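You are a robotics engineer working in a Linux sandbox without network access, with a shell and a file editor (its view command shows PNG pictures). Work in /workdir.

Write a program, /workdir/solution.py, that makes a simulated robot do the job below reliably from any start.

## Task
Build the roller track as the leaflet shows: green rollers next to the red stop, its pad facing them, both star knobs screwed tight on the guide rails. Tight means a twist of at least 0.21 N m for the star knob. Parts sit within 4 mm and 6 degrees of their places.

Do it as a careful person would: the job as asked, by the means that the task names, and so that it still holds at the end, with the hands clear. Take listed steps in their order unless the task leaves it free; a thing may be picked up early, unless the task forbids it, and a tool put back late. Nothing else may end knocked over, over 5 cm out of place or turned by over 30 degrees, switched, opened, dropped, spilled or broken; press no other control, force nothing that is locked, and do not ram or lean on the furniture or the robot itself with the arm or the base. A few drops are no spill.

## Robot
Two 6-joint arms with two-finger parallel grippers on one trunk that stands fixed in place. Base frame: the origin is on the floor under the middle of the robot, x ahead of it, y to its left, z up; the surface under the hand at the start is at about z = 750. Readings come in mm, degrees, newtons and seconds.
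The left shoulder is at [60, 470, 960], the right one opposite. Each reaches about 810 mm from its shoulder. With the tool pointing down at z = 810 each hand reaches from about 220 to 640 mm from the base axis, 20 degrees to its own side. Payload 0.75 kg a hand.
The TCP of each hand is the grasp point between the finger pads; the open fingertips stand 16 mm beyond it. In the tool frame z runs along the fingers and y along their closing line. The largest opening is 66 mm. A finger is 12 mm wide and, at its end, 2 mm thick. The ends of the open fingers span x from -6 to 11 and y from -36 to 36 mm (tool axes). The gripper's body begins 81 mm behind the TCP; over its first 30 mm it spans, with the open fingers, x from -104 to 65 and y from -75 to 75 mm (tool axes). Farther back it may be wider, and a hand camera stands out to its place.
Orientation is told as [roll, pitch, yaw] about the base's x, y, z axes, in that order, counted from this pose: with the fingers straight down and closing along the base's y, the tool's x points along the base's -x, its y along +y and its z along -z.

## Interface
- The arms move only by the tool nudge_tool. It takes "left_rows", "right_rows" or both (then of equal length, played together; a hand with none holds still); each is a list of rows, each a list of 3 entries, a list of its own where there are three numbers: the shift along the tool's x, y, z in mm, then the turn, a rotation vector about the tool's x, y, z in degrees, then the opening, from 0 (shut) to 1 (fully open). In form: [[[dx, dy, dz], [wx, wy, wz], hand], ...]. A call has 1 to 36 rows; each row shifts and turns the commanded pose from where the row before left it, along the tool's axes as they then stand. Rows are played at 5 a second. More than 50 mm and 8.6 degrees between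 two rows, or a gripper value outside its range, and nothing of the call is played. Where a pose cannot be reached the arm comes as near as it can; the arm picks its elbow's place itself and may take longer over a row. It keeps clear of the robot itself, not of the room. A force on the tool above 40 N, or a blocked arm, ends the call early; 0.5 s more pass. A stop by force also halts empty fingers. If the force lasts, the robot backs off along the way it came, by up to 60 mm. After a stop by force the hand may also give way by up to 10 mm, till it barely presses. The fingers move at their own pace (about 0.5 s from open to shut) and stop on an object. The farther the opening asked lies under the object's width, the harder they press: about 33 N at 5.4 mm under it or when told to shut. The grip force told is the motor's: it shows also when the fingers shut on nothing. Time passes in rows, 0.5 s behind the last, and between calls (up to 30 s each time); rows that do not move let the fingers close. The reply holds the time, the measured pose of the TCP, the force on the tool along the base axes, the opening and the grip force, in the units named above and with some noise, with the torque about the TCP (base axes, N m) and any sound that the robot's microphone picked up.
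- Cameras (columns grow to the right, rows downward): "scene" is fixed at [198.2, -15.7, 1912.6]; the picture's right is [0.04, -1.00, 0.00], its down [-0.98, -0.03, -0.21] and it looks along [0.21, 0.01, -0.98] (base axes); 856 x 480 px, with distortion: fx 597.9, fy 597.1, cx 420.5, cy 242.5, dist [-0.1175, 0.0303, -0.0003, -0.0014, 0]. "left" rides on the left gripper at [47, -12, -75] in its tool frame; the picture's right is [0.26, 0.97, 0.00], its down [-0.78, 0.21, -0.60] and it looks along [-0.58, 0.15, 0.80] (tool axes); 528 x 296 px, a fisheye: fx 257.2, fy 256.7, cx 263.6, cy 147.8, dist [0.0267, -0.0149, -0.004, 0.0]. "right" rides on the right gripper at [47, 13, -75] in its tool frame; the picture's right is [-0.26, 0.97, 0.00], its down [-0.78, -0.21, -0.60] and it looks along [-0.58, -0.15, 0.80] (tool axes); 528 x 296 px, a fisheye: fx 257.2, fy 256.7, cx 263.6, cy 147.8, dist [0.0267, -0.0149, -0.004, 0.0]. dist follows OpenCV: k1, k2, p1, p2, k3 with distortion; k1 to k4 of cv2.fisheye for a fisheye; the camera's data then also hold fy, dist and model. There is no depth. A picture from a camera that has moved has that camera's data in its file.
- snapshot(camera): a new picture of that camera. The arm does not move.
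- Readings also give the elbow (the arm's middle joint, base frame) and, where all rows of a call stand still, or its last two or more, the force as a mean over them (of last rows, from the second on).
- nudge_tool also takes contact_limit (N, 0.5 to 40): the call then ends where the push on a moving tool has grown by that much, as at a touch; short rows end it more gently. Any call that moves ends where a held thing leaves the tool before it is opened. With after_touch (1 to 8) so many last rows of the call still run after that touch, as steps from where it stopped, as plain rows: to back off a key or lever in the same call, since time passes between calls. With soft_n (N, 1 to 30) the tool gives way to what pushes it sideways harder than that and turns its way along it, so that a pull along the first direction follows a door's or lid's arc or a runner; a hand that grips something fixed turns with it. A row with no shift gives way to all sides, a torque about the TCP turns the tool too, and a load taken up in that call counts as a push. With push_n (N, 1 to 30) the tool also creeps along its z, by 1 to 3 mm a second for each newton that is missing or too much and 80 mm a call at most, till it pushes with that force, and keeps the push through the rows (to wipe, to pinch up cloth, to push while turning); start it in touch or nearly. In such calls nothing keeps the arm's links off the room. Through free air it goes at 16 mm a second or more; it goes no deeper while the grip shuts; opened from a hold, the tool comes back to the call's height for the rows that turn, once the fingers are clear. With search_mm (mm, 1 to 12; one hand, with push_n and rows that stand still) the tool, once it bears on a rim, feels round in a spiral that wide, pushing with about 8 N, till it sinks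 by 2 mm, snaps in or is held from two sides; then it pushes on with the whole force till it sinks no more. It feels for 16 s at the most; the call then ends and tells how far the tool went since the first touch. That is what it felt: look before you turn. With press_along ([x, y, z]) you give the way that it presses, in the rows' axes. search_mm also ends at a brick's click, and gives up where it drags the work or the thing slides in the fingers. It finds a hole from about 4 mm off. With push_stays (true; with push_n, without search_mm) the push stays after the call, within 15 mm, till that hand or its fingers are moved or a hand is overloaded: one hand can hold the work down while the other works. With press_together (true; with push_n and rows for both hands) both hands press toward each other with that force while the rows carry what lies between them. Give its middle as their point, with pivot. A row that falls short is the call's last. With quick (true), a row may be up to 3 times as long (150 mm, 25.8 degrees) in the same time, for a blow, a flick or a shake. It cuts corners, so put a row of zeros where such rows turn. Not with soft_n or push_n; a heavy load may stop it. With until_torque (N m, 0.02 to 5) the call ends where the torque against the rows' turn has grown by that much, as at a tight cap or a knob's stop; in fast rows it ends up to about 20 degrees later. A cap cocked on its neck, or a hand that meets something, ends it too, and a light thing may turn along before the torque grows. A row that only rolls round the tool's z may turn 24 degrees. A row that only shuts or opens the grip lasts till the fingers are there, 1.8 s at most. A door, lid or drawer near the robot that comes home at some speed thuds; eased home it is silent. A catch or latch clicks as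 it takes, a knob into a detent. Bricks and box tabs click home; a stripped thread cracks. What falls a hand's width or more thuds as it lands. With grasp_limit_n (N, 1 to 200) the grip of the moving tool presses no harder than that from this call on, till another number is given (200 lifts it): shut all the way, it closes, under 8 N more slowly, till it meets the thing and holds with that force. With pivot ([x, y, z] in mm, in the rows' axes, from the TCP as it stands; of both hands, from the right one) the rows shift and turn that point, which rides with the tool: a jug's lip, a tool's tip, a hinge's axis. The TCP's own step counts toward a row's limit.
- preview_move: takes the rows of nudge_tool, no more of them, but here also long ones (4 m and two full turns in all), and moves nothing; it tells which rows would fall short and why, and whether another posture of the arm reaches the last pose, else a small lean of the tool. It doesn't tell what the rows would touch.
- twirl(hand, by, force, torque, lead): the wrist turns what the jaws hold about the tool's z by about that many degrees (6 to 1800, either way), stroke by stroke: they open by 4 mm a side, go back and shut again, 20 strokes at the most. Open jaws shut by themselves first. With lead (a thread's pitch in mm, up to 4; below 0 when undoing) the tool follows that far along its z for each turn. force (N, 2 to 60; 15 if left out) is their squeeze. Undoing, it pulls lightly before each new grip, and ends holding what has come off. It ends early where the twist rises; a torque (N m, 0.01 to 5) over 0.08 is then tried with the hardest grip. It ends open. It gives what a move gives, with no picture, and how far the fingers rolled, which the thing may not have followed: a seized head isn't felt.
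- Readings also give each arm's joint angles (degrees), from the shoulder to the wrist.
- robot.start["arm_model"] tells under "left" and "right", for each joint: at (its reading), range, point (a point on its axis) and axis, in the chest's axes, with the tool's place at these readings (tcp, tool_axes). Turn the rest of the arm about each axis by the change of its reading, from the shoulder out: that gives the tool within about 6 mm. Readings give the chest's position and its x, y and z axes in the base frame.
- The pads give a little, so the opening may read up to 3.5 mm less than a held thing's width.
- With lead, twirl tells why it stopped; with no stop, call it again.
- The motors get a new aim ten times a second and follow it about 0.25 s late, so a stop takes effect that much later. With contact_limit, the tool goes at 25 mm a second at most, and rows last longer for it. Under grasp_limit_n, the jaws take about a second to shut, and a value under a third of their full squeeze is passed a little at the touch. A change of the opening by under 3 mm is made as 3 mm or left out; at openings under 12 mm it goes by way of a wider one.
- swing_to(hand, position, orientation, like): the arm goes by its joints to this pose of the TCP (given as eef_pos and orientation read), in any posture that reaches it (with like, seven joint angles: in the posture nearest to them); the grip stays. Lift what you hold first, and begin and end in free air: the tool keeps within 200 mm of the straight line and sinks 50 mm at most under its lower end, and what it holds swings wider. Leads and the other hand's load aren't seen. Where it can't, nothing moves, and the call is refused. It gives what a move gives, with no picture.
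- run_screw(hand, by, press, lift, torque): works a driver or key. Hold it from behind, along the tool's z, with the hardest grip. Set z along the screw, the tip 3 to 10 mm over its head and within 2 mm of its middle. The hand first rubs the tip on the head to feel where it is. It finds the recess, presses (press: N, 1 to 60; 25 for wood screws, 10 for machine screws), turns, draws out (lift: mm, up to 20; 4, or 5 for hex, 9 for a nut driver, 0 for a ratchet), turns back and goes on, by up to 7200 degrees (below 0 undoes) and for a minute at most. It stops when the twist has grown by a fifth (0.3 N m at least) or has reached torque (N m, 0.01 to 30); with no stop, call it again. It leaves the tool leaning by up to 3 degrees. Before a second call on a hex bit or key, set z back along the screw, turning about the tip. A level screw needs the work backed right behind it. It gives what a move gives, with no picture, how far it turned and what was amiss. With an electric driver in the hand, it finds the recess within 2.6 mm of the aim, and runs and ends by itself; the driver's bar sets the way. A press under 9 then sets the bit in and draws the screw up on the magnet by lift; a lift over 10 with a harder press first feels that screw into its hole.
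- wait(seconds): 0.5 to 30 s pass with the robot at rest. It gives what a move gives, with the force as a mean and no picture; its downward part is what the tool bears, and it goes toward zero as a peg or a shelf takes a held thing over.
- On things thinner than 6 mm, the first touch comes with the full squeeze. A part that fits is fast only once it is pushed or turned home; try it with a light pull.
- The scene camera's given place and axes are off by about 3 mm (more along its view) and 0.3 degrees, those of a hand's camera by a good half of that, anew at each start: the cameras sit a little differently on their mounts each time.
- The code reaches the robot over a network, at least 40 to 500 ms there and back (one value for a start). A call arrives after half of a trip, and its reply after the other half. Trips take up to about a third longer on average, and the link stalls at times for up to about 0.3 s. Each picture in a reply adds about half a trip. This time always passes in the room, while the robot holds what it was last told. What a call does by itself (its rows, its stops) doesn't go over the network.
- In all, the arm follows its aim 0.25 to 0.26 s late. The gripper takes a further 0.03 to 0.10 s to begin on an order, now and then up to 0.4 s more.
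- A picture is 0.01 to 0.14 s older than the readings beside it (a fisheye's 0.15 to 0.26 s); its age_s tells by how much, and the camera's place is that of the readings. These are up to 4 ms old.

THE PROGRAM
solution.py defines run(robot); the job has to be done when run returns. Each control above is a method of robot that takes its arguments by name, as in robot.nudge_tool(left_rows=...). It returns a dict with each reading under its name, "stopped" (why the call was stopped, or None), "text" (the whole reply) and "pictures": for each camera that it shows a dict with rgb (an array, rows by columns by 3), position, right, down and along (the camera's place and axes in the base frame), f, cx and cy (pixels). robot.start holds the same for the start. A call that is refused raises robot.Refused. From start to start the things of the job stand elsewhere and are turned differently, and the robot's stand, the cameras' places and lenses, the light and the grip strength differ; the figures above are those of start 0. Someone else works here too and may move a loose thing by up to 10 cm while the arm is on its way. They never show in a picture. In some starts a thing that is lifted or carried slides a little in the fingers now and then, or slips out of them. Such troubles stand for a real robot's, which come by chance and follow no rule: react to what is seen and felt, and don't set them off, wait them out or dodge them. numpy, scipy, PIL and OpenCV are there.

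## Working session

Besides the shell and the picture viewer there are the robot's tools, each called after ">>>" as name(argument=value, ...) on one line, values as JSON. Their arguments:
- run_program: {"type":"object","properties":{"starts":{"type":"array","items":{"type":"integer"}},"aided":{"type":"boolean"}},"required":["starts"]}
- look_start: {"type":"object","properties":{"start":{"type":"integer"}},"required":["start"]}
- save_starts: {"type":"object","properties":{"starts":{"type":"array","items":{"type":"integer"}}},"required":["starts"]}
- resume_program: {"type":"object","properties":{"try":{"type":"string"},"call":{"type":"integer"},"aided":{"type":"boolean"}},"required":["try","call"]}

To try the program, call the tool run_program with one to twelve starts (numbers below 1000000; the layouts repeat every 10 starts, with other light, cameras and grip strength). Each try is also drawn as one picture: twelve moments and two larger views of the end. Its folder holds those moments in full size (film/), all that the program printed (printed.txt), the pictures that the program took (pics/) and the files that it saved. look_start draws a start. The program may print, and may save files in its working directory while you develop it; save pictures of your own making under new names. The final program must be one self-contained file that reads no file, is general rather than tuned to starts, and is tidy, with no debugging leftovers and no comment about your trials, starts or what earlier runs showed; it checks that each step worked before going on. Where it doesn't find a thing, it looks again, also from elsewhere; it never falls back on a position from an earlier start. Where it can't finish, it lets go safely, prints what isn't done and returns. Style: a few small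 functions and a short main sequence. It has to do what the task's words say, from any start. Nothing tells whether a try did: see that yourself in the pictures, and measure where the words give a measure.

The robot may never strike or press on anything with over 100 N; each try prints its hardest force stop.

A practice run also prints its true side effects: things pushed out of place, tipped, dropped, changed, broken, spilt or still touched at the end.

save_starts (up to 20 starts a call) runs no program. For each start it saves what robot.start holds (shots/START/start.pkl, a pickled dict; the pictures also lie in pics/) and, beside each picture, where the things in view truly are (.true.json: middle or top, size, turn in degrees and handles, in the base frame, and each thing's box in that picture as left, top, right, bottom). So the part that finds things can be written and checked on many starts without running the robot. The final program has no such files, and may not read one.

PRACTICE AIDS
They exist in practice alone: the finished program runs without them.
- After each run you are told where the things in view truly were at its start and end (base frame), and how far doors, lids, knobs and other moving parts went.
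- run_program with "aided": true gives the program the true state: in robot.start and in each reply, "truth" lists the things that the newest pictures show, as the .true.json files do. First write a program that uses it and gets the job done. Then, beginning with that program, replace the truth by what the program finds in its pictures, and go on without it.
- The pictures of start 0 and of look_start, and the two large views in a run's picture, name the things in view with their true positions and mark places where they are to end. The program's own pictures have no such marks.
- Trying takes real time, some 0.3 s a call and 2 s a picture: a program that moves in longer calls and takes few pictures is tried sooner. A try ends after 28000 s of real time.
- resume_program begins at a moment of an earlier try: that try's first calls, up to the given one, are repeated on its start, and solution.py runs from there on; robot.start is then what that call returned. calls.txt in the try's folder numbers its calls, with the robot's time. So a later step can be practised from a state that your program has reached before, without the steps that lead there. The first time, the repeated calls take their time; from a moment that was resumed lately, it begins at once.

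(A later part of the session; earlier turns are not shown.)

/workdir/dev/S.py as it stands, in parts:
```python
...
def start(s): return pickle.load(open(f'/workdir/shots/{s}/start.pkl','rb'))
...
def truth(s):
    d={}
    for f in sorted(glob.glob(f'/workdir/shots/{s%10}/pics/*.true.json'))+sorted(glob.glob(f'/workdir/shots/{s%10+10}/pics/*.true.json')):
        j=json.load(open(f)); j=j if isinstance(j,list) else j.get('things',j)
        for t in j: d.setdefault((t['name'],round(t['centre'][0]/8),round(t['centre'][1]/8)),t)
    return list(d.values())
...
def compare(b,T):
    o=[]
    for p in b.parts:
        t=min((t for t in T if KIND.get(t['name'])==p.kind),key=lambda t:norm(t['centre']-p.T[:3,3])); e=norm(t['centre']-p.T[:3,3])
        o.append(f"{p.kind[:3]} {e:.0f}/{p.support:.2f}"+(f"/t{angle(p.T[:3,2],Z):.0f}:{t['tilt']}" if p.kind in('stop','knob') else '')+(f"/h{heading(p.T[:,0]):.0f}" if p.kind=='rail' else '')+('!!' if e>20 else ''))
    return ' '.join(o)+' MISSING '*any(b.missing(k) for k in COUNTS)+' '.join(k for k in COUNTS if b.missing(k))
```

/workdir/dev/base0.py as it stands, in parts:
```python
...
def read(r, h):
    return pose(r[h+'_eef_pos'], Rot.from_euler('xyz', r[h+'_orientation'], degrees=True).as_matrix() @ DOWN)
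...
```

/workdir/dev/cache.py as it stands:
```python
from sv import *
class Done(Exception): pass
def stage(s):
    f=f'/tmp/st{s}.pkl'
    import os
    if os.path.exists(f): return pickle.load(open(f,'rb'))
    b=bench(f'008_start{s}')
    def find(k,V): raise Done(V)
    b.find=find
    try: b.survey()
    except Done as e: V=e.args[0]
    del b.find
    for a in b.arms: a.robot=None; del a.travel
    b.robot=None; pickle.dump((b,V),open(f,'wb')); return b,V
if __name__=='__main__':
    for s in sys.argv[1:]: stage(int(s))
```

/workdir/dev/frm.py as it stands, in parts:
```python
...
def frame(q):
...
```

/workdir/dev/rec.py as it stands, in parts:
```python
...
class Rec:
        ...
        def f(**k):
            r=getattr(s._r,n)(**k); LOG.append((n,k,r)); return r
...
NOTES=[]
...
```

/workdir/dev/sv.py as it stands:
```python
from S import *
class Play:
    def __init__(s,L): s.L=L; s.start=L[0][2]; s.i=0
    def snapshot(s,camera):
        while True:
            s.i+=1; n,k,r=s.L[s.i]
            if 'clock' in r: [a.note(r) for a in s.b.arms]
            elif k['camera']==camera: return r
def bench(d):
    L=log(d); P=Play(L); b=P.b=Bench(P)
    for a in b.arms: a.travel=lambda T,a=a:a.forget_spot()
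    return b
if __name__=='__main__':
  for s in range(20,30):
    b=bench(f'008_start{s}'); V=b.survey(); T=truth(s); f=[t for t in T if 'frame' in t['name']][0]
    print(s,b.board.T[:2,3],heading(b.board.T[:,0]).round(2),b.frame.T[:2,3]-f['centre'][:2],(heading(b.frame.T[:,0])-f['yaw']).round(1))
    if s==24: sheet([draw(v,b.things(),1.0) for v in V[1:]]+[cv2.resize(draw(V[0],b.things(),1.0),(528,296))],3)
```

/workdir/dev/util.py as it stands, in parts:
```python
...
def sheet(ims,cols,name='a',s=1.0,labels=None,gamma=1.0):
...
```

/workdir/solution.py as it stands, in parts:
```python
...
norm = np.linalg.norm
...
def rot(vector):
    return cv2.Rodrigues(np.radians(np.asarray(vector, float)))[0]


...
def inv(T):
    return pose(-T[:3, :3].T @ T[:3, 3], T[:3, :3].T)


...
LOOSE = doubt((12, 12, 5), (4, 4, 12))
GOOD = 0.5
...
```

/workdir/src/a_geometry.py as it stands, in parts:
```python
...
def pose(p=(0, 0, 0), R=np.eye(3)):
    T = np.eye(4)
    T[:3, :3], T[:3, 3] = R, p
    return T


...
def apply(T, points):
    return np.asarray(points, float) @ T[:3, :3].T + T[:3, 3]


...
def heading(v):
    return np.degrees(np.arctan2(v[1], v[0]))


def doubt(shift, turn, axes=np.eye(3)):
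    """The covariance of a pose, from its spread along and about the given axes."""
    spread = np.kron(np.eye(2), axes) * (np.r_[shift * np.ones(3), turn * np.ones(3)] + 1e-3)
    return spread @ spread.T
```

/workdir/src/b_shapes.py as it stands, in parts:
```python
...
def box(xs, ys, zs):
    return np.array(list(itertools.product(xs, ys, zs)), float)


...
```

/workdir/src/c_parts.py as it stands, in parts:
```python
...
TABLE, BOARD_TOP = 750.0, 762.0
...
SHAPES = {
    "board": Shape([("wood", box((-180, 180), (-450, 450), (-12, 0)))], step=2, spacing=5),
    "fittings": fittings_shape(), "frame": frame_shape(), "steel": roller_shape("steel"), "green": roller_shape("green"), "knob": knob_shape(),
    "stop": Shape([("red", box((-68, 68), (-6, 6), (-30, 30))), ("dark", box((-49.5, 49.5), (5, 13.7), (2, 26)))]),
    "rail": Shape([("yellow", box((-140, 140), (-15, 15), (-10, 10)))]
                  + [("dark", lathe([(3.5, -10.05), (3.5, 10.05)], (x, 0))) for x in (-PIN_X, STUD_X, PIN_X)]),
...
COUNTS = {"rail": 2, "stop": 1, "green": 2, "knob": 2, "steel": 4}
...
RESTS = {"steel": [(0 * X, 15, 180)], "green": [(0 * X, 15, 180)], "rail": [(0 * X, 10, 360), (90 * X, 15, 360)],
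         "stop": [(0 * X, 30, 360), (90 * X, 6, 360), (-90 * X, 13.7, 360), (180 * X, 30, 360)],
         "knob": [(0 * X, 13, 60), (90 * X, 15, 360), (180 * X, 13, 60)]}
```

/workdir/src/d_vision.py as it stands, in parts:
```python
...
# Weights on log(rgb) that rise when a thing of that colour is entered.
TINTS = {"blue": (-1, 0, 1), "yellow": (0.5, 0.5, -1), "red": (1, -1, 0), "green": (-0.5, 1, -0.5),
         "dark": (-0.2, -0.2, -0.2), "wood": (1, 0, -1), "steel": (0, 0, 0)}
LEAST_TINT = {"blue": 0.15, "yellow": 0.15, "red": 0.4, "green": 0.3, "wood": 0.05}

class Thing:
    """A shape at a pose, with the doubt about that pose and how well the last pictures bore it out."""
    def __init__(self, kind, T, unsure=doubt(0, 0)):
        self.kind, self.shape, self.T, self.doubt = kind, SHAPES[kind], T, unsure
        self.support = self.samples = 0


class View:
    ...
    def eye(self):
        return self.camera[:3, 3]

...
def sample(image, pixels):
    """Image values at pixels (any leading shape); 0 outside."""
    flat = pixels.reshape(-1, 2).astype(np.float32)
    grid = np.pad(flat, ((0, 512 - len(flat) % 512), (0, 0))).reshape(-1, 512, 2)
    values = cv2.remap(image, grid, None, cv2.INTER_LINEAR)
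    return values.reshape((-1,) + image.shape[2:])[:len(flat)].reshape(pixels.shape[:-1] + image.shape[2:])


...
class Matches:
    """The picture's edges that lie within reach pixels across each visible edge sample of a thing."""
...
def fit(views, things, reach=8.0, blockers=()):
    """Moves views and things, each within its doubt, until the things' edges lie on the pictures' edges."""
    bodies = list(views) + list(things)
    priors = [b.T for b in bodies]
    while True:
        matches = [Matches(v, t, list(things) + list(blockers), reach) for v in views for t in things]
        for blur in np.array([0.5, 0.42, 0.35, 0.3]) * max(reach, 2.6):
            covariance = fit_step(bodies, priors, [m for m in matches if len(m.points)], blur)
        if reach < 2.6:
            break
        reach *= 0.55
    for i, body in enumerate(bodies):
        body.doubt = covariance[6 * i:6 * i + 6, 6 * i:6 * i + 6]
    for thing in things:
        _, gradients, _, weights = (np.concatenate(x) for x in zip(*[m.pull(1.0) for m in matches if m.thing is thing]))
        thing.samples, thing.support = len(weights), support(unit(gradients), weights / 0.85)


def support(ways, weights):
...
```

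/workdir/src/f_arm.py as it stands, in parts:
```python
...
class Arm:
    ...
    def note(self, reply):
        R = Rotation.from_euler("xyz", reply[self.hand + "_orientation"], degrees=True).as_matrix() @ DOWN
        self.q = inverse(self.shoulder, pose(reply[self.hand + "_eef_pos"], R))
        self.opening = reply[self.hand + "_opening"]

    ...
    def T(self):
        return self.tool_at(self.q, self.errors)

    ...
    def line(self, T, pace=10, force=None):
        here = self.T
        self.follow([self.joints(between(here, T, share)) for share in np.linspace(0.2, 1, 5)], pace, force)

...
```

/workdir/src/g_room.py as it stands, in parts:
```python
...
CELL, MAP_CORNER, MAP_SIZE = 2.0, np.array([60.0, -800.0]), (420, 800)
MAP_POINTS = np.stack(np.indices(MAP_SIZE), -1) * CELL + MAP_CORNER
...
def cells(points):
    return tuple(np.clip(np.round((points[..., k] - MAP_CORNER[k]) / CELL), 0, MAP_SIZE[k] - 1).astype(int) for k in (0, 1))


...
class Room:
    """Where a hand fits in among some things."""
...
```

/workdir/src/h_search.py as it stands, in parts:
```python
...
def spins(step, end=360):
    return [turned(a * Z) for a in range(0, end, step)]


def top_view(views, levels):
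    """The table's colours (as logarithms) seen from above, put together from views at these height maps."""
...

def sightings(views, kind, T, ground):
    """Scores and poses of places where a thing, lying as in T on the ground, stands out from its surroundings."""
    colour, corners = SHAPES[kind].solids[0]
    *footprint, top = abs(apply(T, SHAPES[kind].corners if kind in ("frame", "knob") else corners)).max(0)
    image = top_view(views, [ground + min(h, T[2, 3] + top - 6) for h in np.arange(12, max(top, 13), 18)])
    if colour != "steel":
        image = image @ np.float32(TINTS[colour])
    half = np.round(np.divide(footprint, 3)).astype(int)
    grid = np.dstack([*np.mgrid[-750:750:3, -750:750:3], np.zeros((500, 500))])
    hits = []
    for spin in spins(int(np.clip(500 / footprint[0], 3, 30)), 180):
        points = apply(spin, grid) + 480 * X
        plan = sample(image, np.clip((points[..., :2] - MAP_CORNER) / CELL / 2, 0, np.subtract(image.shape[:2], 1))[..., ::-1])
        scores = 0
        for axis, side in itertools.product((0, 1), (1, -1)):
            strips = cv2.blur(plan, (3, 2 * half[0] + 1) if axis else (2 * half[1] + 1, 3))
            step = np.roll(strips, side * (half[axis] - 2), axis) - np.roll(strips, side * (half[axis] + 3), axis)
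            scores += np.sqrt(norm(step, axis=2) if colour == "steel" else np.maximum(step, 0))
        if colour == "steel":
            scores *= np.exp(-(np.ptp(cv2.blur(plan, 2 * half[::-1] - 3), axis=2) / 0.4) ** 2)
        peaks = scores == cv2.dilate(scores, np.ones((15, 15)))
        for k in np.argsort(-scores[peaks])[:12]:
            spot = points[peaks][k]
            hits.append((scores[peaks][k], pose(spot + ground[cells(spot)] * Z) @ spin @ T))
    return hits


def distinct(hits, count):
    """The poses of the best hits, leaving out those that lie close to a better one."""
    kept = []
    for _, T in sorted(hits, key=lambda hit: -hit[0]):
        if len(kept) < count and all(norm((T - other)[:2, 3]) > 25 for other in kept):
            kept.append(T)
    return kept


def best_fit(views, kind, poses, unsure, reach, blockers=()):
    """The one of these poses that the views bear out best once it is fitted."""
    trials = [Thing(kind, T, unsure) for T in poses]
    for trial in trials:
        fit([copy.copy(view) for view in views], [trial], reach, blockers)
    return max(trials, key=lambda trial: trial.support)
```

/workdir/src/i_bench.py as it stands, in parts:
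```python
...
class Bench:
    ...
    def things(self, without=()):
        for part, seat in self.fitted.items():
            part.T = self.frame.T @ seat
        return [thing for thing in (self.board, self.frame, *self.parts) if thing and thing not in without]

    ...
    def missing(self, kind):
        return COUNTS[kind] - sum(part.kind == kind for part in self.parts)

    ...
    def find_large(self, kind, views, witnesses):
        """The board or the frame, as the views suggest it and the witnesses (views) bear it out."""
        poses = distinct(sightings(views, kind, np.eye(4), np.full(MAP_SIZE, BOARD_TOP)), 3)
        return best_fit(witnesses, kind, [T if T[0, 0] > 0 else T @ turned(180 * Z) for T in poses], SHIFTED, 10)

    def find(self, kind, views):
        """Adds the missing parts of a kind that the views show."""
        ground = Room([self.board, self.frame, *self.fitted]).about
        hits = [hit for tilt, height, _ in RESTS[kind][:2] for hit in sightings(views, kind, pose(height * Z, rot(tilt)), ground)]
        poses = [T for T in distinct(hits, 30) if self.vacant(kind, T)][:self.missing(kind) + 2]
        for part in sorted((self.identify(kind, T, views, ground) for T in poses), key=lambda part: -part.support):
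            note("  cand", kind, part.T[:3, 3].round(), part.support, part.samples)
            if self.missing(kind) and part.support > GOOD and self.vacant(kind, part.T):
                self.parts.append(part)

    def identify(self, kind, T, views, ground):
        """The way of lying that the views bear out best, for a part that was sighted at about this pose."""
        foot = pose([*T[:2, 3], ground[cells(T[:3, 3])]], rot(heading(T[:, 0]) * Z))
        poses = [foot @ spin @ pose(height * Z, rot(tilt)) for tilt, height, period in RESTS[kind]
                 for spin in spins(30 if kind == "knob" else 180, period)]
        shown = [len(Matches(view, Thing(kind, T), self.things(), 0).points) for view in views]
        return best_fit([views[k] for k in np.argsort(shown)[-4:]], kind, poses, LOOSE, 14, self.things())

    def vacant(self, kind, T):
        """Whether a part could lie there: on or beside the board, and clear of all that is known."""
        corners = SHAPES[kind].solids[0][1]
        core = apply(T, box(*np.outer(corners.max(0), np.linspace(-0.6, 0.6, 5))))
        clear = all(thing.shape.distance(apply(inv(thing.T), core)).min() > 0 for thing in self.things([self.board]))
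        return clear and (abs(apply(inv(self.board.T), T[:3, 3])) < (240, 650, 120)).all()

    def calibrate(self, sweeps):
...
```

View /workdir/v/a.png

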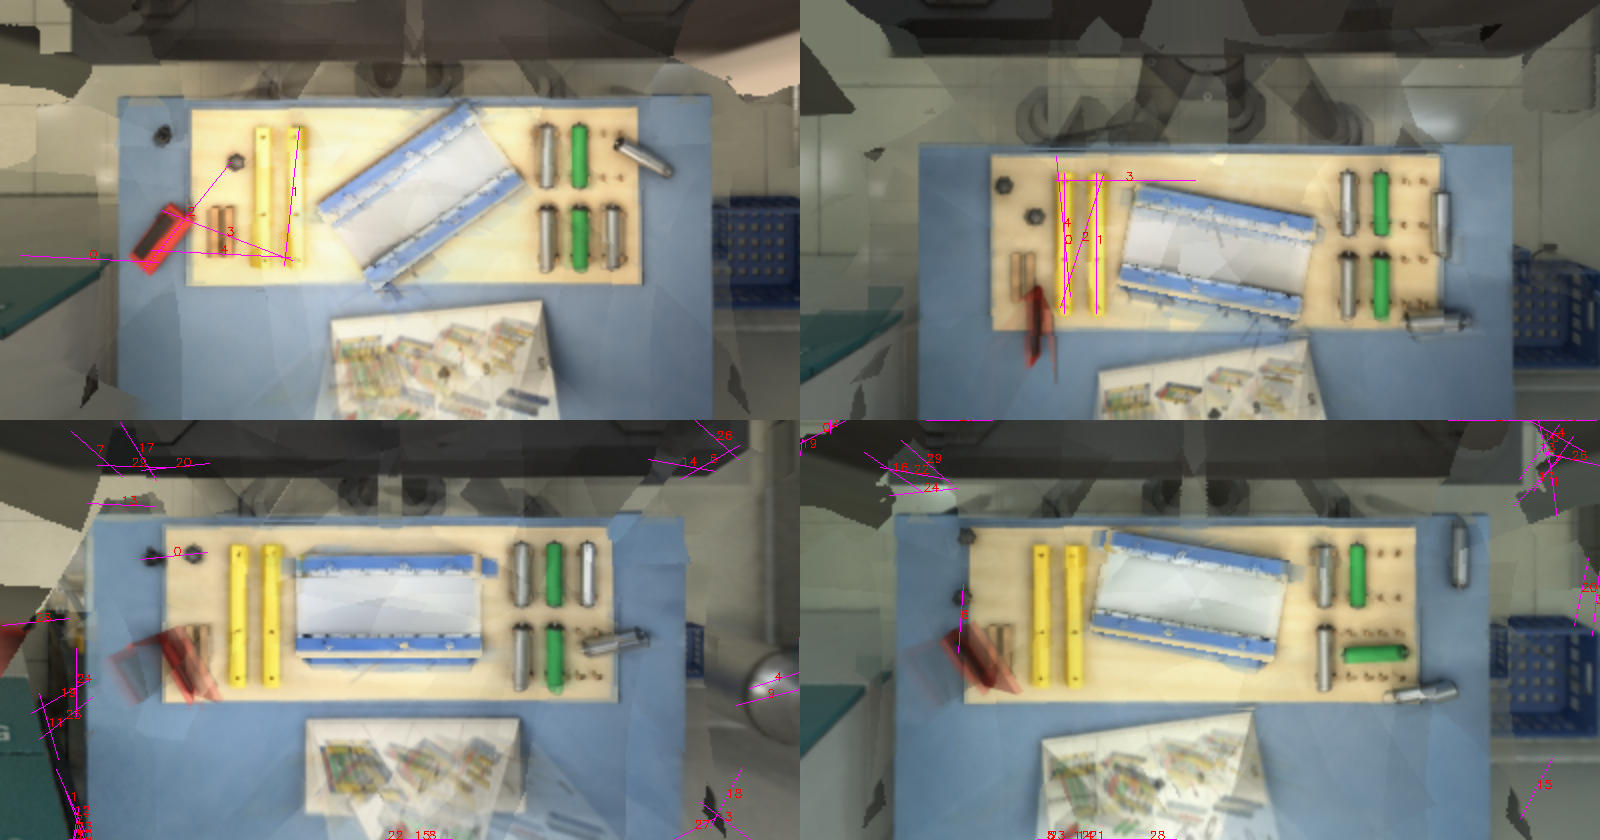

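```bash
cd /workdir/dev; export OMP_NUM_THREADS=1 OPENBLAS_NUM_THREADS=1
python3 - <<'E'
p='/workdir/src/h_search.py'; s=open(p).read()
a=s.index('def sightings'); b=s.index('def distinct')
s=s[:a]+'''def standing_out(plan, colour, half):
    """How much a rectangle with these half sides stands out in that colour, at each place of a top view."""
    tint = np.float32(TINTS[colour])
    inside = cv2.blur(plan, np.maximum(2 * half[::-1] - 3, 1))
    scores = np.minimum(inside @ tint - LEAST_TINT.get(colour, -9), 0) * 15
    if colour in ("steel", "dark"):
        scores -= ((inside[..., 0] - inside[..., 2]) / 0.2) ** 2 + ((inside[..., 0] - inside[..., 1]) / 0.2) ** 2
    for axis, side in itertools.product((0, 1), (1, -1)):
        strips = cv2.blur(plan, (3, 2 * half[0] + 1) if axis else (2 * half[1] + 1, 3))
        step = np.roll(strips, side * (half[axis] - 2), axis) - np.roll(strips, side * (half[axis] + 3), axis)
        contrast = norm(step, axis=2) if colour == "steel" else np.maximum(step @ tint, 0)
        scores += np.log(0.1 + contrast / (contrast + 0.4))
    return scores


def sightings(views, kind, T, ground, allowed):
    """Scores and poses of allowed places where the views may show a thing that lies on the ground as in T."""
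    colour, corners = SHAPES[kind].solids[0]
    *footprint, top = abs(apply(T, SHAPES[kind].corners if kind in ("frame", "knob") else corners)).max(0)
    image = top_view(views, [ground + min(height, top) for height in np.arange(12, max(top, 13), 18)])
    grid = np.dstack([*np.mgrid[-720:720:3, -720:720:3], np.zeros((480, 480))])
    hits = []
    for spin in spins(int(np.clip(500 / footprint[0], 3, 30)), 180):
        points = apply(spin, grid) + 480 * X
        plan = sample(image, np.clip((points[..., :2] - MAP_CORNER) / CELL / 2, 0, np.subtract(image.shape[:2], 1))[..., ::-1])
        scores = standing_out(plan, colour, np.round(np.divide(footprint, 3)).astype(int))
        peaks = (scores == cv2.dilate(scores, np.ones((15, 15)))) & allowed[cells(points)]
        hits += [(score, pose(spot + ground[cells(spot)] * Z) @ spin @ T) for score, spot in zip(scores[peaks], points[peaks])]
    return hits


'''+s[b:]
open(p,'w').write(s)
p='/workdir/src/d_vision.py'; s=open(p).read()
s=s.replace('{"blue": 0.15, "yellow": 0.15, "red": 0.4, "green": 0.3, "wood": 0.05}','{"yellow": 0.5, "red": 0.4, "green": 0.3}'); open(p,'w').write(s)
p='/workdir/src/i_bench.py'; s=open(p).read()
s=s.replace("np.full(MAP_SIZE, BOARD_TOP)), 3)","np.full(MAP_SIZE, BOARD_TOP), norm(MAP_POINTS - (490, 0), axis=2) < 280), 3)")
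s=s.replace('''        hits = [hit for tilt, height, _ in RESTS[kind][:2] for hit in sightings(views, kind, pose(height * Z, rot(tilt)), ground)]
''','''        allowed = (abs(MAP_POINTS - self.board.T[:2, 3]) < (230, 640)).all(2)
        rests = [pose(height * Z, rot(tilt)) for tilt, height, _ in RESTS[kind][:2 if kind == "stop" else 1]]
        hits = [hit for T in rests for hit in sightings(views, kind, T, ground, allowed)]
''')
s=s.replace('''        clear = all(''','''        return all(''').replace('''        return clear and (abs(apply(inv(self.board.T), T[:3, 3])) < (240, 650, 120)).all()
''','').replace("Whether a part could lie there: on or beside the board, and clear of all that is known.","Whether a part at this pose would be clear of all that is known.")
open(p,'w').write(s)
E
cat > t4.py <<'E'
from cache import *
for s in map(int,sys.argv[1:]):
    b,V=stage(s); t1=time.time(); NOTES.clear(); T=truth(s); f=[t for t in T if 'frame' in t['name']][0]
    for k in COUNTS: b.find(k,V)
    W=pose(f['centre']-41*Z,rot(f['yaw']*Z))@inv(b.frame.T)
    for p in b.things(): p.T=W@p.T
    print(s,'%.0fs'%(time.time()-t1),compare(b,T))
    print('     false',[sorted([float(n.split()[-2]) for n in NOTES if 'cand '+k in n])[::-1][COUNTS[k]-b.missing(k):][:1] for k in COUNTS])
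E
cat > par <<'E'
#!/bin/bash
export OMP_NUM_THREADS=1 OPENBLAS_NUM_THREADS=1
(python3 $1 20 21 22 23 24 > /tmp/o1 2>&1 & python3 $1 25 26 27 28 29 > /tmp/o2 2>&1; wait); cat /tmp/o1 /tmp/o2
E
chmod +x par; ./par t4.py
```

```text
20 12s rai 1/0.86/h180 rai 2/0.75/h180 sto 4/0.89/t1:0 gre 2/0.89 gre 1/0.88 kno 1/0.95/t2:0 kno 10/0.68/t2:90 ste 2/0.83 ste 2/0.77 MISSING steel
     false [[0.24], [0.35], [0.26], [0.3], [0.19]]
21 12s rai 1/0.86/h-180 rai 1/0.86/h-180 sto 5/0.81/t0:0 gre 3/0.88 gre 2/0.88 kno 2/0.94/t2:0 kno 2/0.87/t1:0 ste 2/0.81 ste 2/0.78 ste 2/0.76 MISSING steel
     false [[0.42], [0.24], [0.25], [0.47], [0.41]]
22 11s sto 4/0.89/t94:94 gre 2/0.91 gre 2/0.87 kno 2/0.87/t179:180 ste 2/0.84 ste 2/0.81 MISSING rail knob steel
     false [[0.49], [0.29], [0.31], [0.48], [0.53]]
23 12s rai 1/0.95/h-180 rai 1/0.94/h180 sto 5/0.88/t178:0 gre 4/0.90 gre 2/0.86 kno 2/0.96/t2:0 kno 1/0.91/t2:0 ste 2/0.84 ste 3/0.82 ste 3/0.71 MISSING steel
     false [[0.45], [0.36], [0.35], [0.38], [0.71]]
24 13s rai 1/0.86/h-180 rai 1/0.73/h-180 sto 5/0.91/t89:90 gre 3/0.90 gre 2/0.85 kno 3/0.86/t2:0 ste 3/0.85 ste 6/0.63 MISSING knob steel
     false [[0.26], [0.9], [0.27], [0.54], [0.35]]
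25 12s rai 1/0.92/h180 rai 1/0.70/h180 sto 4/0.82/t0:0 gre 2/0.88 gre 2/0.87 kno 3/0.95/t1:0 kno 2/0.84/t1:0 ste 2/0.85 ste 5/0.82 ste 2/0.82 ste 3/0.80
     false [[0.37], [0.31], [0.28], [0.56], [0.46]]
26 11s rai 2/0.91/h180 rai 2/0.84/h-180 sto 4/0.95/t179:0 gre 1/0.89 gre 1/0.84 kno 2/0.86/t1:0 kno 2/0.84/t2:0 ste 2/0.80 MISSING steel
     false [[0.46], [0.29], [0.25], [0.41], [0.35]]
27 11s rai 1/0.91/h180 rai 1/0.87/h180 sto 5/0.75/t179:0 gre 2/0.92 gre 3/0.87 kno 2/0.90/t1:0 kno 2/0.83/t1:0 MISSING steel
     false [[0.36], [0.25], [0.29], [0.3], [0.52]]
28 11s rai 1/0.92/h180 rai 0/0.82/h-180 sto 5/0.82/t0:0 gre 1/0.91 gre 1/0.89 kno 3/0.96/t3:0 kno 10/0.85/t3:180 ste 3/0.76 ste 1/0.66 MISSING steel
     false [[0.26], [0.28], [0.29], [0.41], [0.28]]
29 13s rai 1/0.93/h180 rai 1/0.78/h180 sto 4/0.88/t0:0 gre 2/0.90 gre 2/0.85 kno 4/0.81/t2:0 kno 10/0.70/t174:0 ste 2/0.85 ste 5/0.75 ste 1/0.73 MISSING steel
     false [[0.25], [0.33], [0.28], [0.25], [0.17]]
```

```bash
cd /workdir/dev; cat > t5.py <<'E'
from cache import *
for s in map(int,sys.argv[1:]):
    b,V=stage(s); T=log(f'008_start{s}')[0][2]['truth']; f=[t for t in T if 'frame' in t['name']][0]
    W=b.frame.T@inv(pose(f['centre']-41*Z,rot(f['yaw']*Z))); g=Room([b.board,b.frame]).about; im=top_view(V,[g+12])
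    def c(p): i,j=cells(np.array(p)); v=im[i//2-1:i//2+2,j//2-1:j//2+2].mean((0,1)); return f'{v[0]-v[2]:.2f},{v[0]-v[1]:.2f},{v.mean():.1f}'
    print(s,'floor',c(b.frame.T[:3,3]),'wood',c(apply(b.board.T,[0,-270,0])),*[KIND[t['name']][:2]+' '+c(apply(W,t['centre'])) for t in T if KIND.get(t['name']) in('steel','knob','rail')])
E
./par t5.py
```

```text
20 floor -0.02,-0.02,5.4 wood 0.36,0.11,5.2 st 0.02,-0.01,5.2 st 0.03,-0.02,5.3 st 0.01,-0.02,5.2 st 0.02,-0.00,4.9 ra 0.88,0.08,5.2 ra 0.80,0.05,5.3 kn 0.05,0.00,4.7 kn 0.03,-0.01,4.2
21 floor 0.08,0.00,5.2 wood 0.52,0.16,5.0 st 0.04,-0.00,5.0 st 0.06,0.00,4.7 st 0.13,0.03,5.2 st 0.13,0.04,5.2 ra 0.78,0.06,5.2 ra 0.79,0.06,5.2 kn 0.19,0.05,4.4 kn 0.17,0.04,4.4
22 floor 0.05,0.01,5.5 wood 0.36,0.07,5.4 st 0.09,0.02,5.3 st 0.09,0.03,5.2 st 0.11,0.02,5.2 st 0.12,0.02,5.2 ra 0.25,0.01,5.5 ra 0.39,0.00,5.4 kn 0.08,0.02,4.0 kn 0.22,0.10,5.0
23 floor 0.03,0.00,5.4 wood 0.38,0.12,5.2 st 0.03,0.00,5.4 st 0.07,0.00,5.2 st 0.11,0.02,5.2 st 0.00,-0.02,4.9 ra 0.68,0.05,5.3 ra 0.82,0.09,5.2 kn 0.10,0.02,4.5 kn 0.10,0.02,4.6
24 floor 0.08,0.02,5.4 wood 0.52,0.18,5.3 st 0.01,-0.02,5.3 st -0.00,-0.04,4.9 st 0.04,0.00,5.4 st -0.07,-0.04,4.9 ra 0.65,0.04,5.3 ra 0.66,0.05,5.3 kn 0.16,0.06,4.6 kn 0.17,0.07,4.7
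25 floor 0.00,-0.01,5.4 wood 0.42,0.12,5.2 st 0.02,-0.00,5.3 st 0.05,0.01,5.4 st 0.06,0.01,5.3 st 0.10,0.02,5.2 ra 0.58,0.02,5.3 ra 0.74,0.04,5.3 kn 0.06,-0.00,4.5 kn 0.08,0.01,4.6
26 floor -0.04,-0.05,5.3 wood 0.41,0.09,5.1 st -0.01,-0.03,5.2 st -0.01,-0.03,5.2 st 0.03,-0.02,5.2 st 0.03,-0.02,5.1 ra 1.04,0.11,5.1 ra 1.00,0.09,5.2 kn 0.05,-0.02,4.7 kn 0.05,-0.01,4.5
27 floor -0.01,-0.03,5.3 wood 0.40,0.12,5.3 st 0.01,-0.02,5.2 st 0.03,-0.03,5.2 st 0.00,-0.00,5.0 st 0.10,0.00,5.2 ra 0.50,0.00,5.4 ra 0.57,0.00,5.4 kn 0.03,-0.02,4.3 kn 0.07,0.02,4.5
28 floor 0.03,-0.00,5.3 wood 0.49,0.12,5.1 st 0.10,0.01,5.1 st 0.02,-0.02,4.9 st 0.10,-0.02,4.9 st 0.04,-0.02,5.0 ra 0.77,0.05,5.3 ra 0.86,0.08,5.2 kn 0.08,-0.01,4.1 kn 0.11,0.02,4.7
29 floor -0.01,-0.03,5.5 wood 0.42,0.10,5.1 st 0.02,-0.03,5.3 st -0.02,-0.07,4.8 st 0.07,-0.00,5.3 st -0.09,-0.08,4.8 ra 0.86,0.08,5.2 ra 0.88,0.09,5.2 kn 0.03,-0.05,4.4 kn 0.04,-0.04,4.4
```

```bash
cd /workdir/dev; export OMP_NUM_THREADS=1 OPENBLAS_NUM_THREADS=1; python3 - <<'E'
from cache import *
b,V=stage(22); sheet([v.lens['rgb'] for v in V[7:]],3,s=0.9)
E
```

```text
(no output)
```

View /workdir/v/a.png

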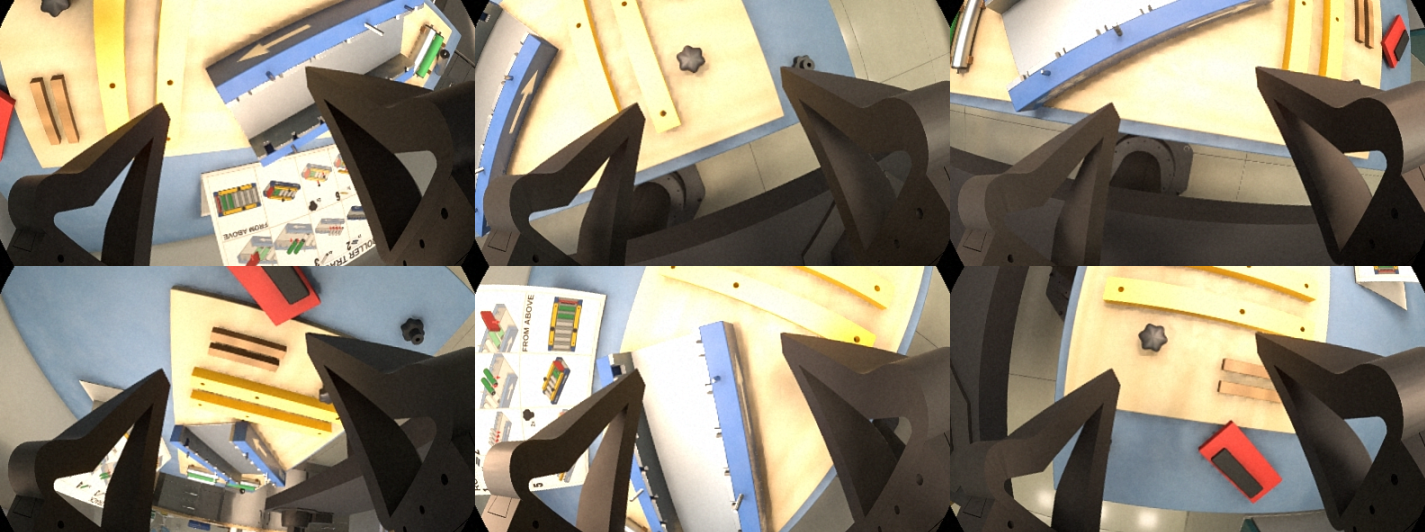

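```bash
cd /workdir/dev; export OMP_NUM_THREADS=1 OPENBLAS_NUM_THREADS=1
cat > ed.py <<'E'
import glob
def sub(a,b,f=None,n=1):
    hits=[p for p in sorted(glob.glob('/workdir/src/*.py')) if a in open(p).read() and (f is None or '/src/'+f in p)]
    assert len(hits)==1,(a[:70],hits); s=open(hits[0]).read(); assert n==0 or s.count(a)==n,(a[:70],s.count(a)); open(hits[0],'w').write(s.replace(a,b))
def fn(name,new,f=None):
    "replace a whole def (function or method)"
    import re
    hits=[(p,m) for p in sorted(glob.glob('/workdir/src/*.py')) if f is None or '/src/'+f in p for m in re.finditer(r'^( *)def '+name+r'\(.*\n(?:(?:\1 +.*)?\n)*',open(p).read(),re.M)]
    assert len(hits)==1,(name,hits); p,m=hits[0]; s=open(p).read(); old=m.group(0); tail=old[len(old.rstrip('\n')):]
    open(p,'w').write(s[:m.start()]+(new.strip('\n')+tail if new.strip() else '')+s[m.end():])
E
python3 - <<'E'
from ed import *
sub('"yellow": (0.5, 0.5, -1)','"yellow": (0, 1.5, -1)'); sub('{"yellow": 0.5, "red"','{"red"')
sub("self.support = self.samples = 0","self.support = self.evidence = self.samples = 0")
sub("""weights / 0.85)
""","""weights / 0.85)
        thing.evidence = np.sum(weights - 0.3)
""")
sub("key=lambda trial: trial.support)","key=lambda trial: trial.evidence)")
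fn('find','''
    def find(self, kind, views, on_frame=False):
        """Adds the missing parts of a kind that the views show, beside the frame or on it."""
        room = Room([self.board, self.frame, *self.fitted])
        ground = room.far if on_frame else room.heights
        allowed = (abs(MAP_POINTS - self.board.T[:2, 3]) < (230, 640)).all(2) & ((room.about > BOARD_TOP + 4) == on_frame)
        rests = [pose(height * Z, rot(tilt)) for tilt, height, _ in RESTS[kind][:2 if kind == "stop" else 1]]
        hits = [hit for T in rests for hit in sightings(views, kind, T, ground, allowed)]
        found = []
        for T in [T for T in distinct(hits, 40) if self.vacant(kind, T)][:10]:
            if sum(part.support > 0.75 for part in found) < self.missing(kind):
                part = self.identify(kind, T, views, ground)
                note("  cand", kind, part.T[:3, 3].round(), part.support, part.samples)
                found = sorted(found + [part], key=lambda part: -part.support)
                found = [part for k, part in enumerate(found) if self.vacant(kind, part.T, found[:k])]
        self.parts += [part for part in found if part.support > GOOD][:self.missing(kind)]
''')
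fn('identify','''
    def identify(self, kind, T, views, ground):
        """The way of lying that the views bear out best, for a part that was sighted at about this pose."""
        levels = set(ground[cells(T[:3, 3] + box((-5, 5), (-5, 5), [0]))].round())
        feet = [pose([*T[:2, 3], level], rot(heading(T[:, 0]) * Z)) for level in levels]
        poses = [foot @ spin @ pose(height * Z, rot(tilt)) for foot in feet for tilt, height, period in RESTS[kind]
                 for spin in spins(30 if kind == "knob" else 180, period)]
        shown = [len(Matches(view, Thing(kind, T), self.things(), 0).points) for view in views]
        views = [views[k] for k in np.argsort(shown)[-5:]]
        upright = best_fit(views, kind, poses, doubt((12, 12, 0.3), (1, 1, 12)), 14, self.things())
        return best_fit(views, kind, [upright.T], LOOSE, 8, self.things())
''')
sub("def vacant(self, kind, T):","def vacant(self, kind, T, others=()):"); sub("for thing in self.things([self.board]))","for thing in [*self.things([self.board]), *others])")
E
./par t4.py
```

```text
20 27s rai 1/0.85/h180 rai 2/0.85/h180 sto 4/0.87/t1:0 gre 2/0.88 gre 1/0.86 kno 1/0.92/t3:0 kno 0/0.72/t91:90 ste 2/0.82 ste 2/0.78 MISSING steel
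     false [[], [], [], [0.72], [0.31]]
21 28s rai 1/0.88/h-180 rai 1/0.77/h-180 sto 5/0.81/t0:0 gre 2/0.87 gre 2/0.85 kno 1/0.95/t2:0 kno 2/0.88/t1:0 ste 2/0.81 ste 2/0.77 ste 2/0.75 MISSING steel
     false [[], [], [], [0.46], [0.45]]
22 37s rai 1/0.68/h180 rai 0/0.67/h-180 sto 4/0.86/t92:94 gre 2/0.89 gre 2/0.86 kno 1/0.89/t179:180 kno 3/0.84/t2:0 ste 1/0.81 ste 2/0.81 ste 3/0.79 MISSING steel
     false [[0.53], [], [], [0.48], [0.3]]
23 26s rai 1/0.95/h-180 rai 1/0.94/h-180 sto 4/0.84/t1:0 gre 3/0.91 gre 1/0.86 kno 2/0.96/t1:0 kno 1/0.92/t1:0 ste 2/0.86 ste 1/0.83 ste 3/0.82 ste 2/0.82
     false [[], [], [], [], [0.82]]
24 19s rai 1/0.87/h-180 rai 1/0.78/h-180 sto 5/0.90/t89:90 gre 3/0.91 gre 2/0.86 kno 2/0.86/t2:0 kno 2/0.82/t3:0 ste 3/0.86 ste 1/0.85 ste 5/0.76 ste 6/0.60
     false [[], [], [], [0.56], [0.37]]
25 9s rai 2/0.83/h180 rai 1/0.81/h180 sto 4/0.83/t0:0 gre 2/0.87 gre 2/0.87 kno 2/0.84/t1:0 kno 2/0.82/t0:0 ste 2/0.86 ste 3/0.81 ste 2/0.80 ste 5/0.78
     false [[], [], [], [], [0.42]]
26 23s rai 2/0.94/h-180 rai 2/0.86/h180 sto 4/0.93/t1:0 gre 2/0.86 gre 1/0.85 kno 2/0.86/t2:0 kno 2/0.86/t2:0 ste 2/0.81 ste 2/0.75 ste 2/0.68 MISSING steel
     false [[], [], [], [0.36], [0.38]]
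27 37s rai 1/0.90/h180 rai 1/0.86/h180 sto 5/0.75/t0:0 gre 2/0.89 gre 3/0.86 kno 2/0.84/t1:0 kno 2/0.79/t2:0 ste 1/0.85 MISSING steel
     false [[], [0.34], [], [], [0.5]]
28 22s rai 1/0.93/h180 rai 1/0.83/h180 sto 5/0.82/t0:0 gre 1/0.90 gre 1/0.86 kno 2/0.93/t3:0 kno 2/0.83/t179:180 ste 3/0.79 ste 2/0.65 MISSING steel
     false [[], [], [], [], [0.4]]
29 30s rai 1/0.93/h-180 rai 1/0.81/h180 sto 4/0.87/t0:0 gre 2/0.90 gre 2/0.81 kno 3/0.79/t1:0 kno 0/0.70/t2:0 ste 2/0.84 ste 2/0.82 ste 1/0.79 ste 3/0.78
     false [[], [], [], [0.62], [0.15]]
```

```bash
cd /workdir/dev; export OMP_NUM_THREADS=1 OPENBLAS_NUM_THREADS=1
cat > t6.py <<'E'
from cache import *
ims=[]
for s,k in ((20,'steel'),(27,'steel'),(28,'steel'),(21,'steel')):
    b,V=stage(s); room=Room([b.board,b.frame]); g=room.heights
    im=cv2.resize(np.clip(np.exp(top_view(V,[g+12]))-12,0,255).astype(np.uint8),None,fx=2,fy=2)
    H=sightings(V,k,pose(RESTS[k][0][1]*Z),g,(abs(MAP_POINTS - b.board.T[:2, 3]) < (230, 640)).all(2) & (room.about < BOARD_TOP + 4))
    D=distinct(H,12); print([round(float(max(h[0] for h in H if h[1] is P)),1) for P in D])
    for i,P in enumerate(D):
        c=cells(apply(P,[[-60,0,0],[60,0,0]])@np.eye(3)) if SHAPES[k].corners[:,0].max()>50 else cells(apply(P,[[0,-60,0],[0,60,0]])); cv2.line(im,(int(c[1][0]),int(c[0][0])),(int(c[1][1]),int(c[0][1])),(255,0,255)); cv2.putText(im,str(i),(int(c[1].mean()),int(c[0].mean())),0,.4,(255,0,0))
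    ims.append(im[60:380])
sheet(ims,2)
E
python3 t6.py
```

```text
[-1.3, -1.7, -1.9, -1.9, -1.9, -1.9, -1.9, -2.0, -2.0, -2.0, -2.0, -2.0]
[-1.4, -1.4, -1.7, -1.7, -1.7, -1.7, -1.8, -1.8, -1.9, -1.9, -1.9, -2.0]
[-1.5, -1.7, -1.8, -2.1, -2.2, -2.2, -2.2, -2.2, -2.3, -2.3, -2.3, -2.3]
[-1.7, -1.8, -2.0, -2.2, -2.2, -2.2, -2.2, -2.3, -2.4, -2.4, -2.4, -2.5]
```

View /workdir/v/a.png

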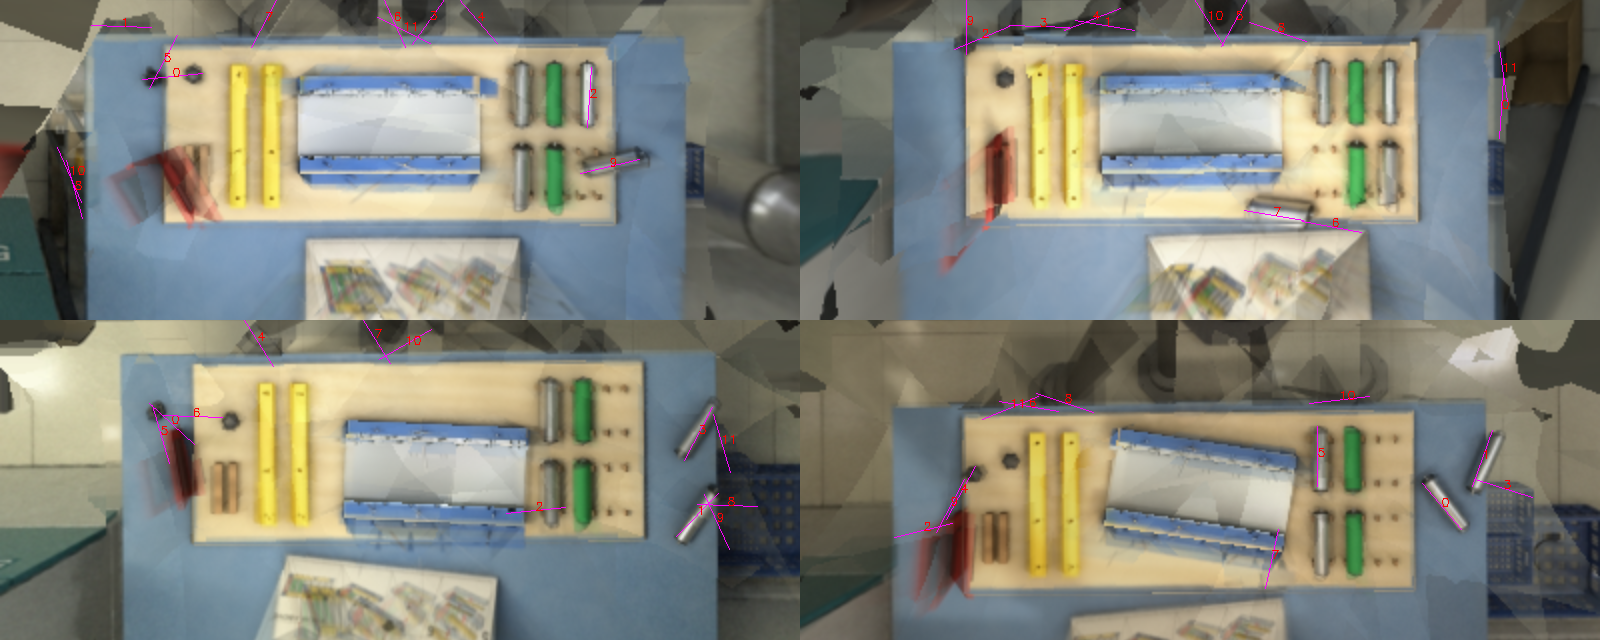

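```bash
cd /workdir/dev; export OMP_NUM_THREADS=1 OPENBLAS_NUM_THREADS=1
python3 - <<'E'
from ed import *
fn('standing_out','''
def shade(image, colour):
    """How much each place of a top view has that colour."""
    if colour == "steel":
        grey = np.exp(-np.sum(((image[..., :1] - image - np.float32([0, 0, 0.04])) / 0.2) ** 2, axis=2))
        return grey * np.clip((image.mean(2) - 4.0) / 0.7, 0, 1)
    return np.maximum(image @ np.float32(TINTS[colour]), LEAST_TINT.get(colour, -9))


def standing_out(plan, half):
    """How much a rectangle with these half sides stands out on all sides, at each place of a plan."""
    scores = 0
    for axis, side in itertools.product((0, 1), (1, -1)):
        strips = cv2.blur(plan, (3, 2 * half[0] + 1) if axis else (2 * half[1] + 1, 3))
        inside = np.minimum(np.roll(strips, side * (half[axis] - 2), axis), strips + 0.1)
        contrast = np.maximum(inside - np.roll(strips, side * (half[axis] + 3), axis), 0)
        scores += np.log(0.1 + contrast / (contrast + 0.3))
    return scores
''')
sub("image = top_view(views, [ground + min(height, top) for height in np.arange(12, max(top, 13), 18)])","image = shade(top_view(views, [ground + min(height, top) for height in np.arange(12, max(top, 13), 18)]), colour)")
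sub("standing_out(plan, colour, np","standing_out(plan, np")
sub('{"red": 0.4, "green": 0.3}','{"red": 0.25, "green": 0.15}')
sub("(abs(MAP_POINTS - self.board.T[:2, 3]) < (230, 640))","(abs(MAP_POINTS - self.board.T[:2, 3] - (40, 0)) < (245, 640))")
E
./par t4.py
```

```text
Still running in the background as job /tmp/bash_jobs.1000/99a5ba526dda (pid 3144).
```

```bash
cat /tmp/o1 /tmp/o2; ps aux | grep -v grep | grep python | head
```

```text
(no output)
```

```bash
kill -- -$(cat /tmp/bash_jobs.1000/99a5ba526dda/pid); cd /workdir/dev; export OMP_NUM_THREADS=1 OPENBLAS_NUM_THREADS=1
python3 - <<'E'
from ed import *
sub("np.ones((15, 15)))) & allowed","np.ones((15, 15)))) & (scores > -6.5) & allowed")
E
timeout 400 ./par t4.py
```

```text
20 35s rai 1/0.85/h180 rai 2/0.85/h180 sto 4/0.87/t1:0 gre 2/0.88 gre 1/0.87 kno 1/0.92/t3:0 kno 0/0.72/t91:90 ste 1/0.85 ste 2/0.84 ste 1/0.82 ste 2/0.78
     false [[], [], [], [0.57], [0.32]]
21 19s rai 1/0.88/h-180 rai 1/0.77/h-180 sto 5/0.81/t0:0 gre 2/0.87 gre 2/0.85 kno 1/0.93/t2:0 kno 2/0.88/t1:0 ste 3/0.80 ste 2/0.78 ste 2/0.77 ste 2/0.74
     false [[], [], [], [], [0.3]]
22 22s rai 0/0.74/h-180 rai 1/0.68/h180 sto 4/0.86/t92:94 gre 2/0.89 gre 2/0.86 kno 1/0.89/t179:180 kno 3/0.84/t2:0 ste 1/0.83 ste 2/0.82 ste 2/0.82 ste 3/0.79
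     false [[0.53], [], [], [], []]
23 16s rai 1/0.95/h-180 rai 1/0.94/h-180 sto 4/0.84/t1:0 gre 3/0.91 gre 1/0.86 kno 2/0.96/t1:0 kno 1/0.92/t1:0 ste 2/0.86 ste 1/0.83 ste 3/0.82 ste 2/0.82
     false [[], [], [], [], []]
24 12s rai 1/0.87/h-180 rai 1/0.78/h-180 sto 5/0.90/t89:90 gre 3/0.91 gre 2/0.86 kno 2/0.84/t2:0 kno 2/0.82/t3:0 ste 3/0.86 ste 1/0.85 ste 4/0.76 MISSING steel
     false [[], [], [], [0.49], [0.52]]
25 18s rai 2/0.83/h180 rai 1/0.81/h180 sto 4/0.83/t0:0 gre 2/0.87 gre 2/0.87 kno 2/0.84/t1:0 kno 2/0.77/t1:0 ste 2/0.88 ste 2/0.83 ste 2/0.82 ste 5/0.78
     false [[], [], [], [], []]
26 19s rai 2/0.94/h-180 rai 2/0.86/h180 sto 4/0.93/t1:0 gre 2/0.86 gre 1/0.85 kno 2/0.86/t2:0 kno 2/0.86/t2:0 ste 1/0.81 ste 1/0.76 ste 2/0.75 ste 2/0.68
     false [[], [], [], [], [0.25]]
27 19s rai 1/0.90/h180 rai 1/0.86/h180 sto 5/0.75/t0:0 gre 2/0.89 gre 3/0.86 kno 2/0.84/t1:0 kno 2/0.79/t2:0 ste 1/0.83 ste 3/0.82 ste 2/0.81 ste 3/0.79
     false [[], [], [], [], [0.2]]
28 18s rai 1/0.93/h180 rai 1/0.83/h180 sto 5/0.82/t0:0 gre 1/0.90 gre 1/0.86 kno 2/0.93/t3:0 kno 2/0.83/t179:180 ste 1/0.80 ste 3/0.79 ste 1/0.77 ste 2/0.65
     false [[], [], [], [], [0.34]]
29 28s rai 1/0.93/h-180 rai 1/0.81/h180 sto 4/0.87/t0:0 gre 2/0.90 gre 2/0.81 kno 3/0.79/t1:0 kno 0/0.70/t2:0 ste 2/0.83 ste 2/0.81 ste 1/0.79 MISSING steel
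     false [[], [], [], [0.48], [0.44]]
```

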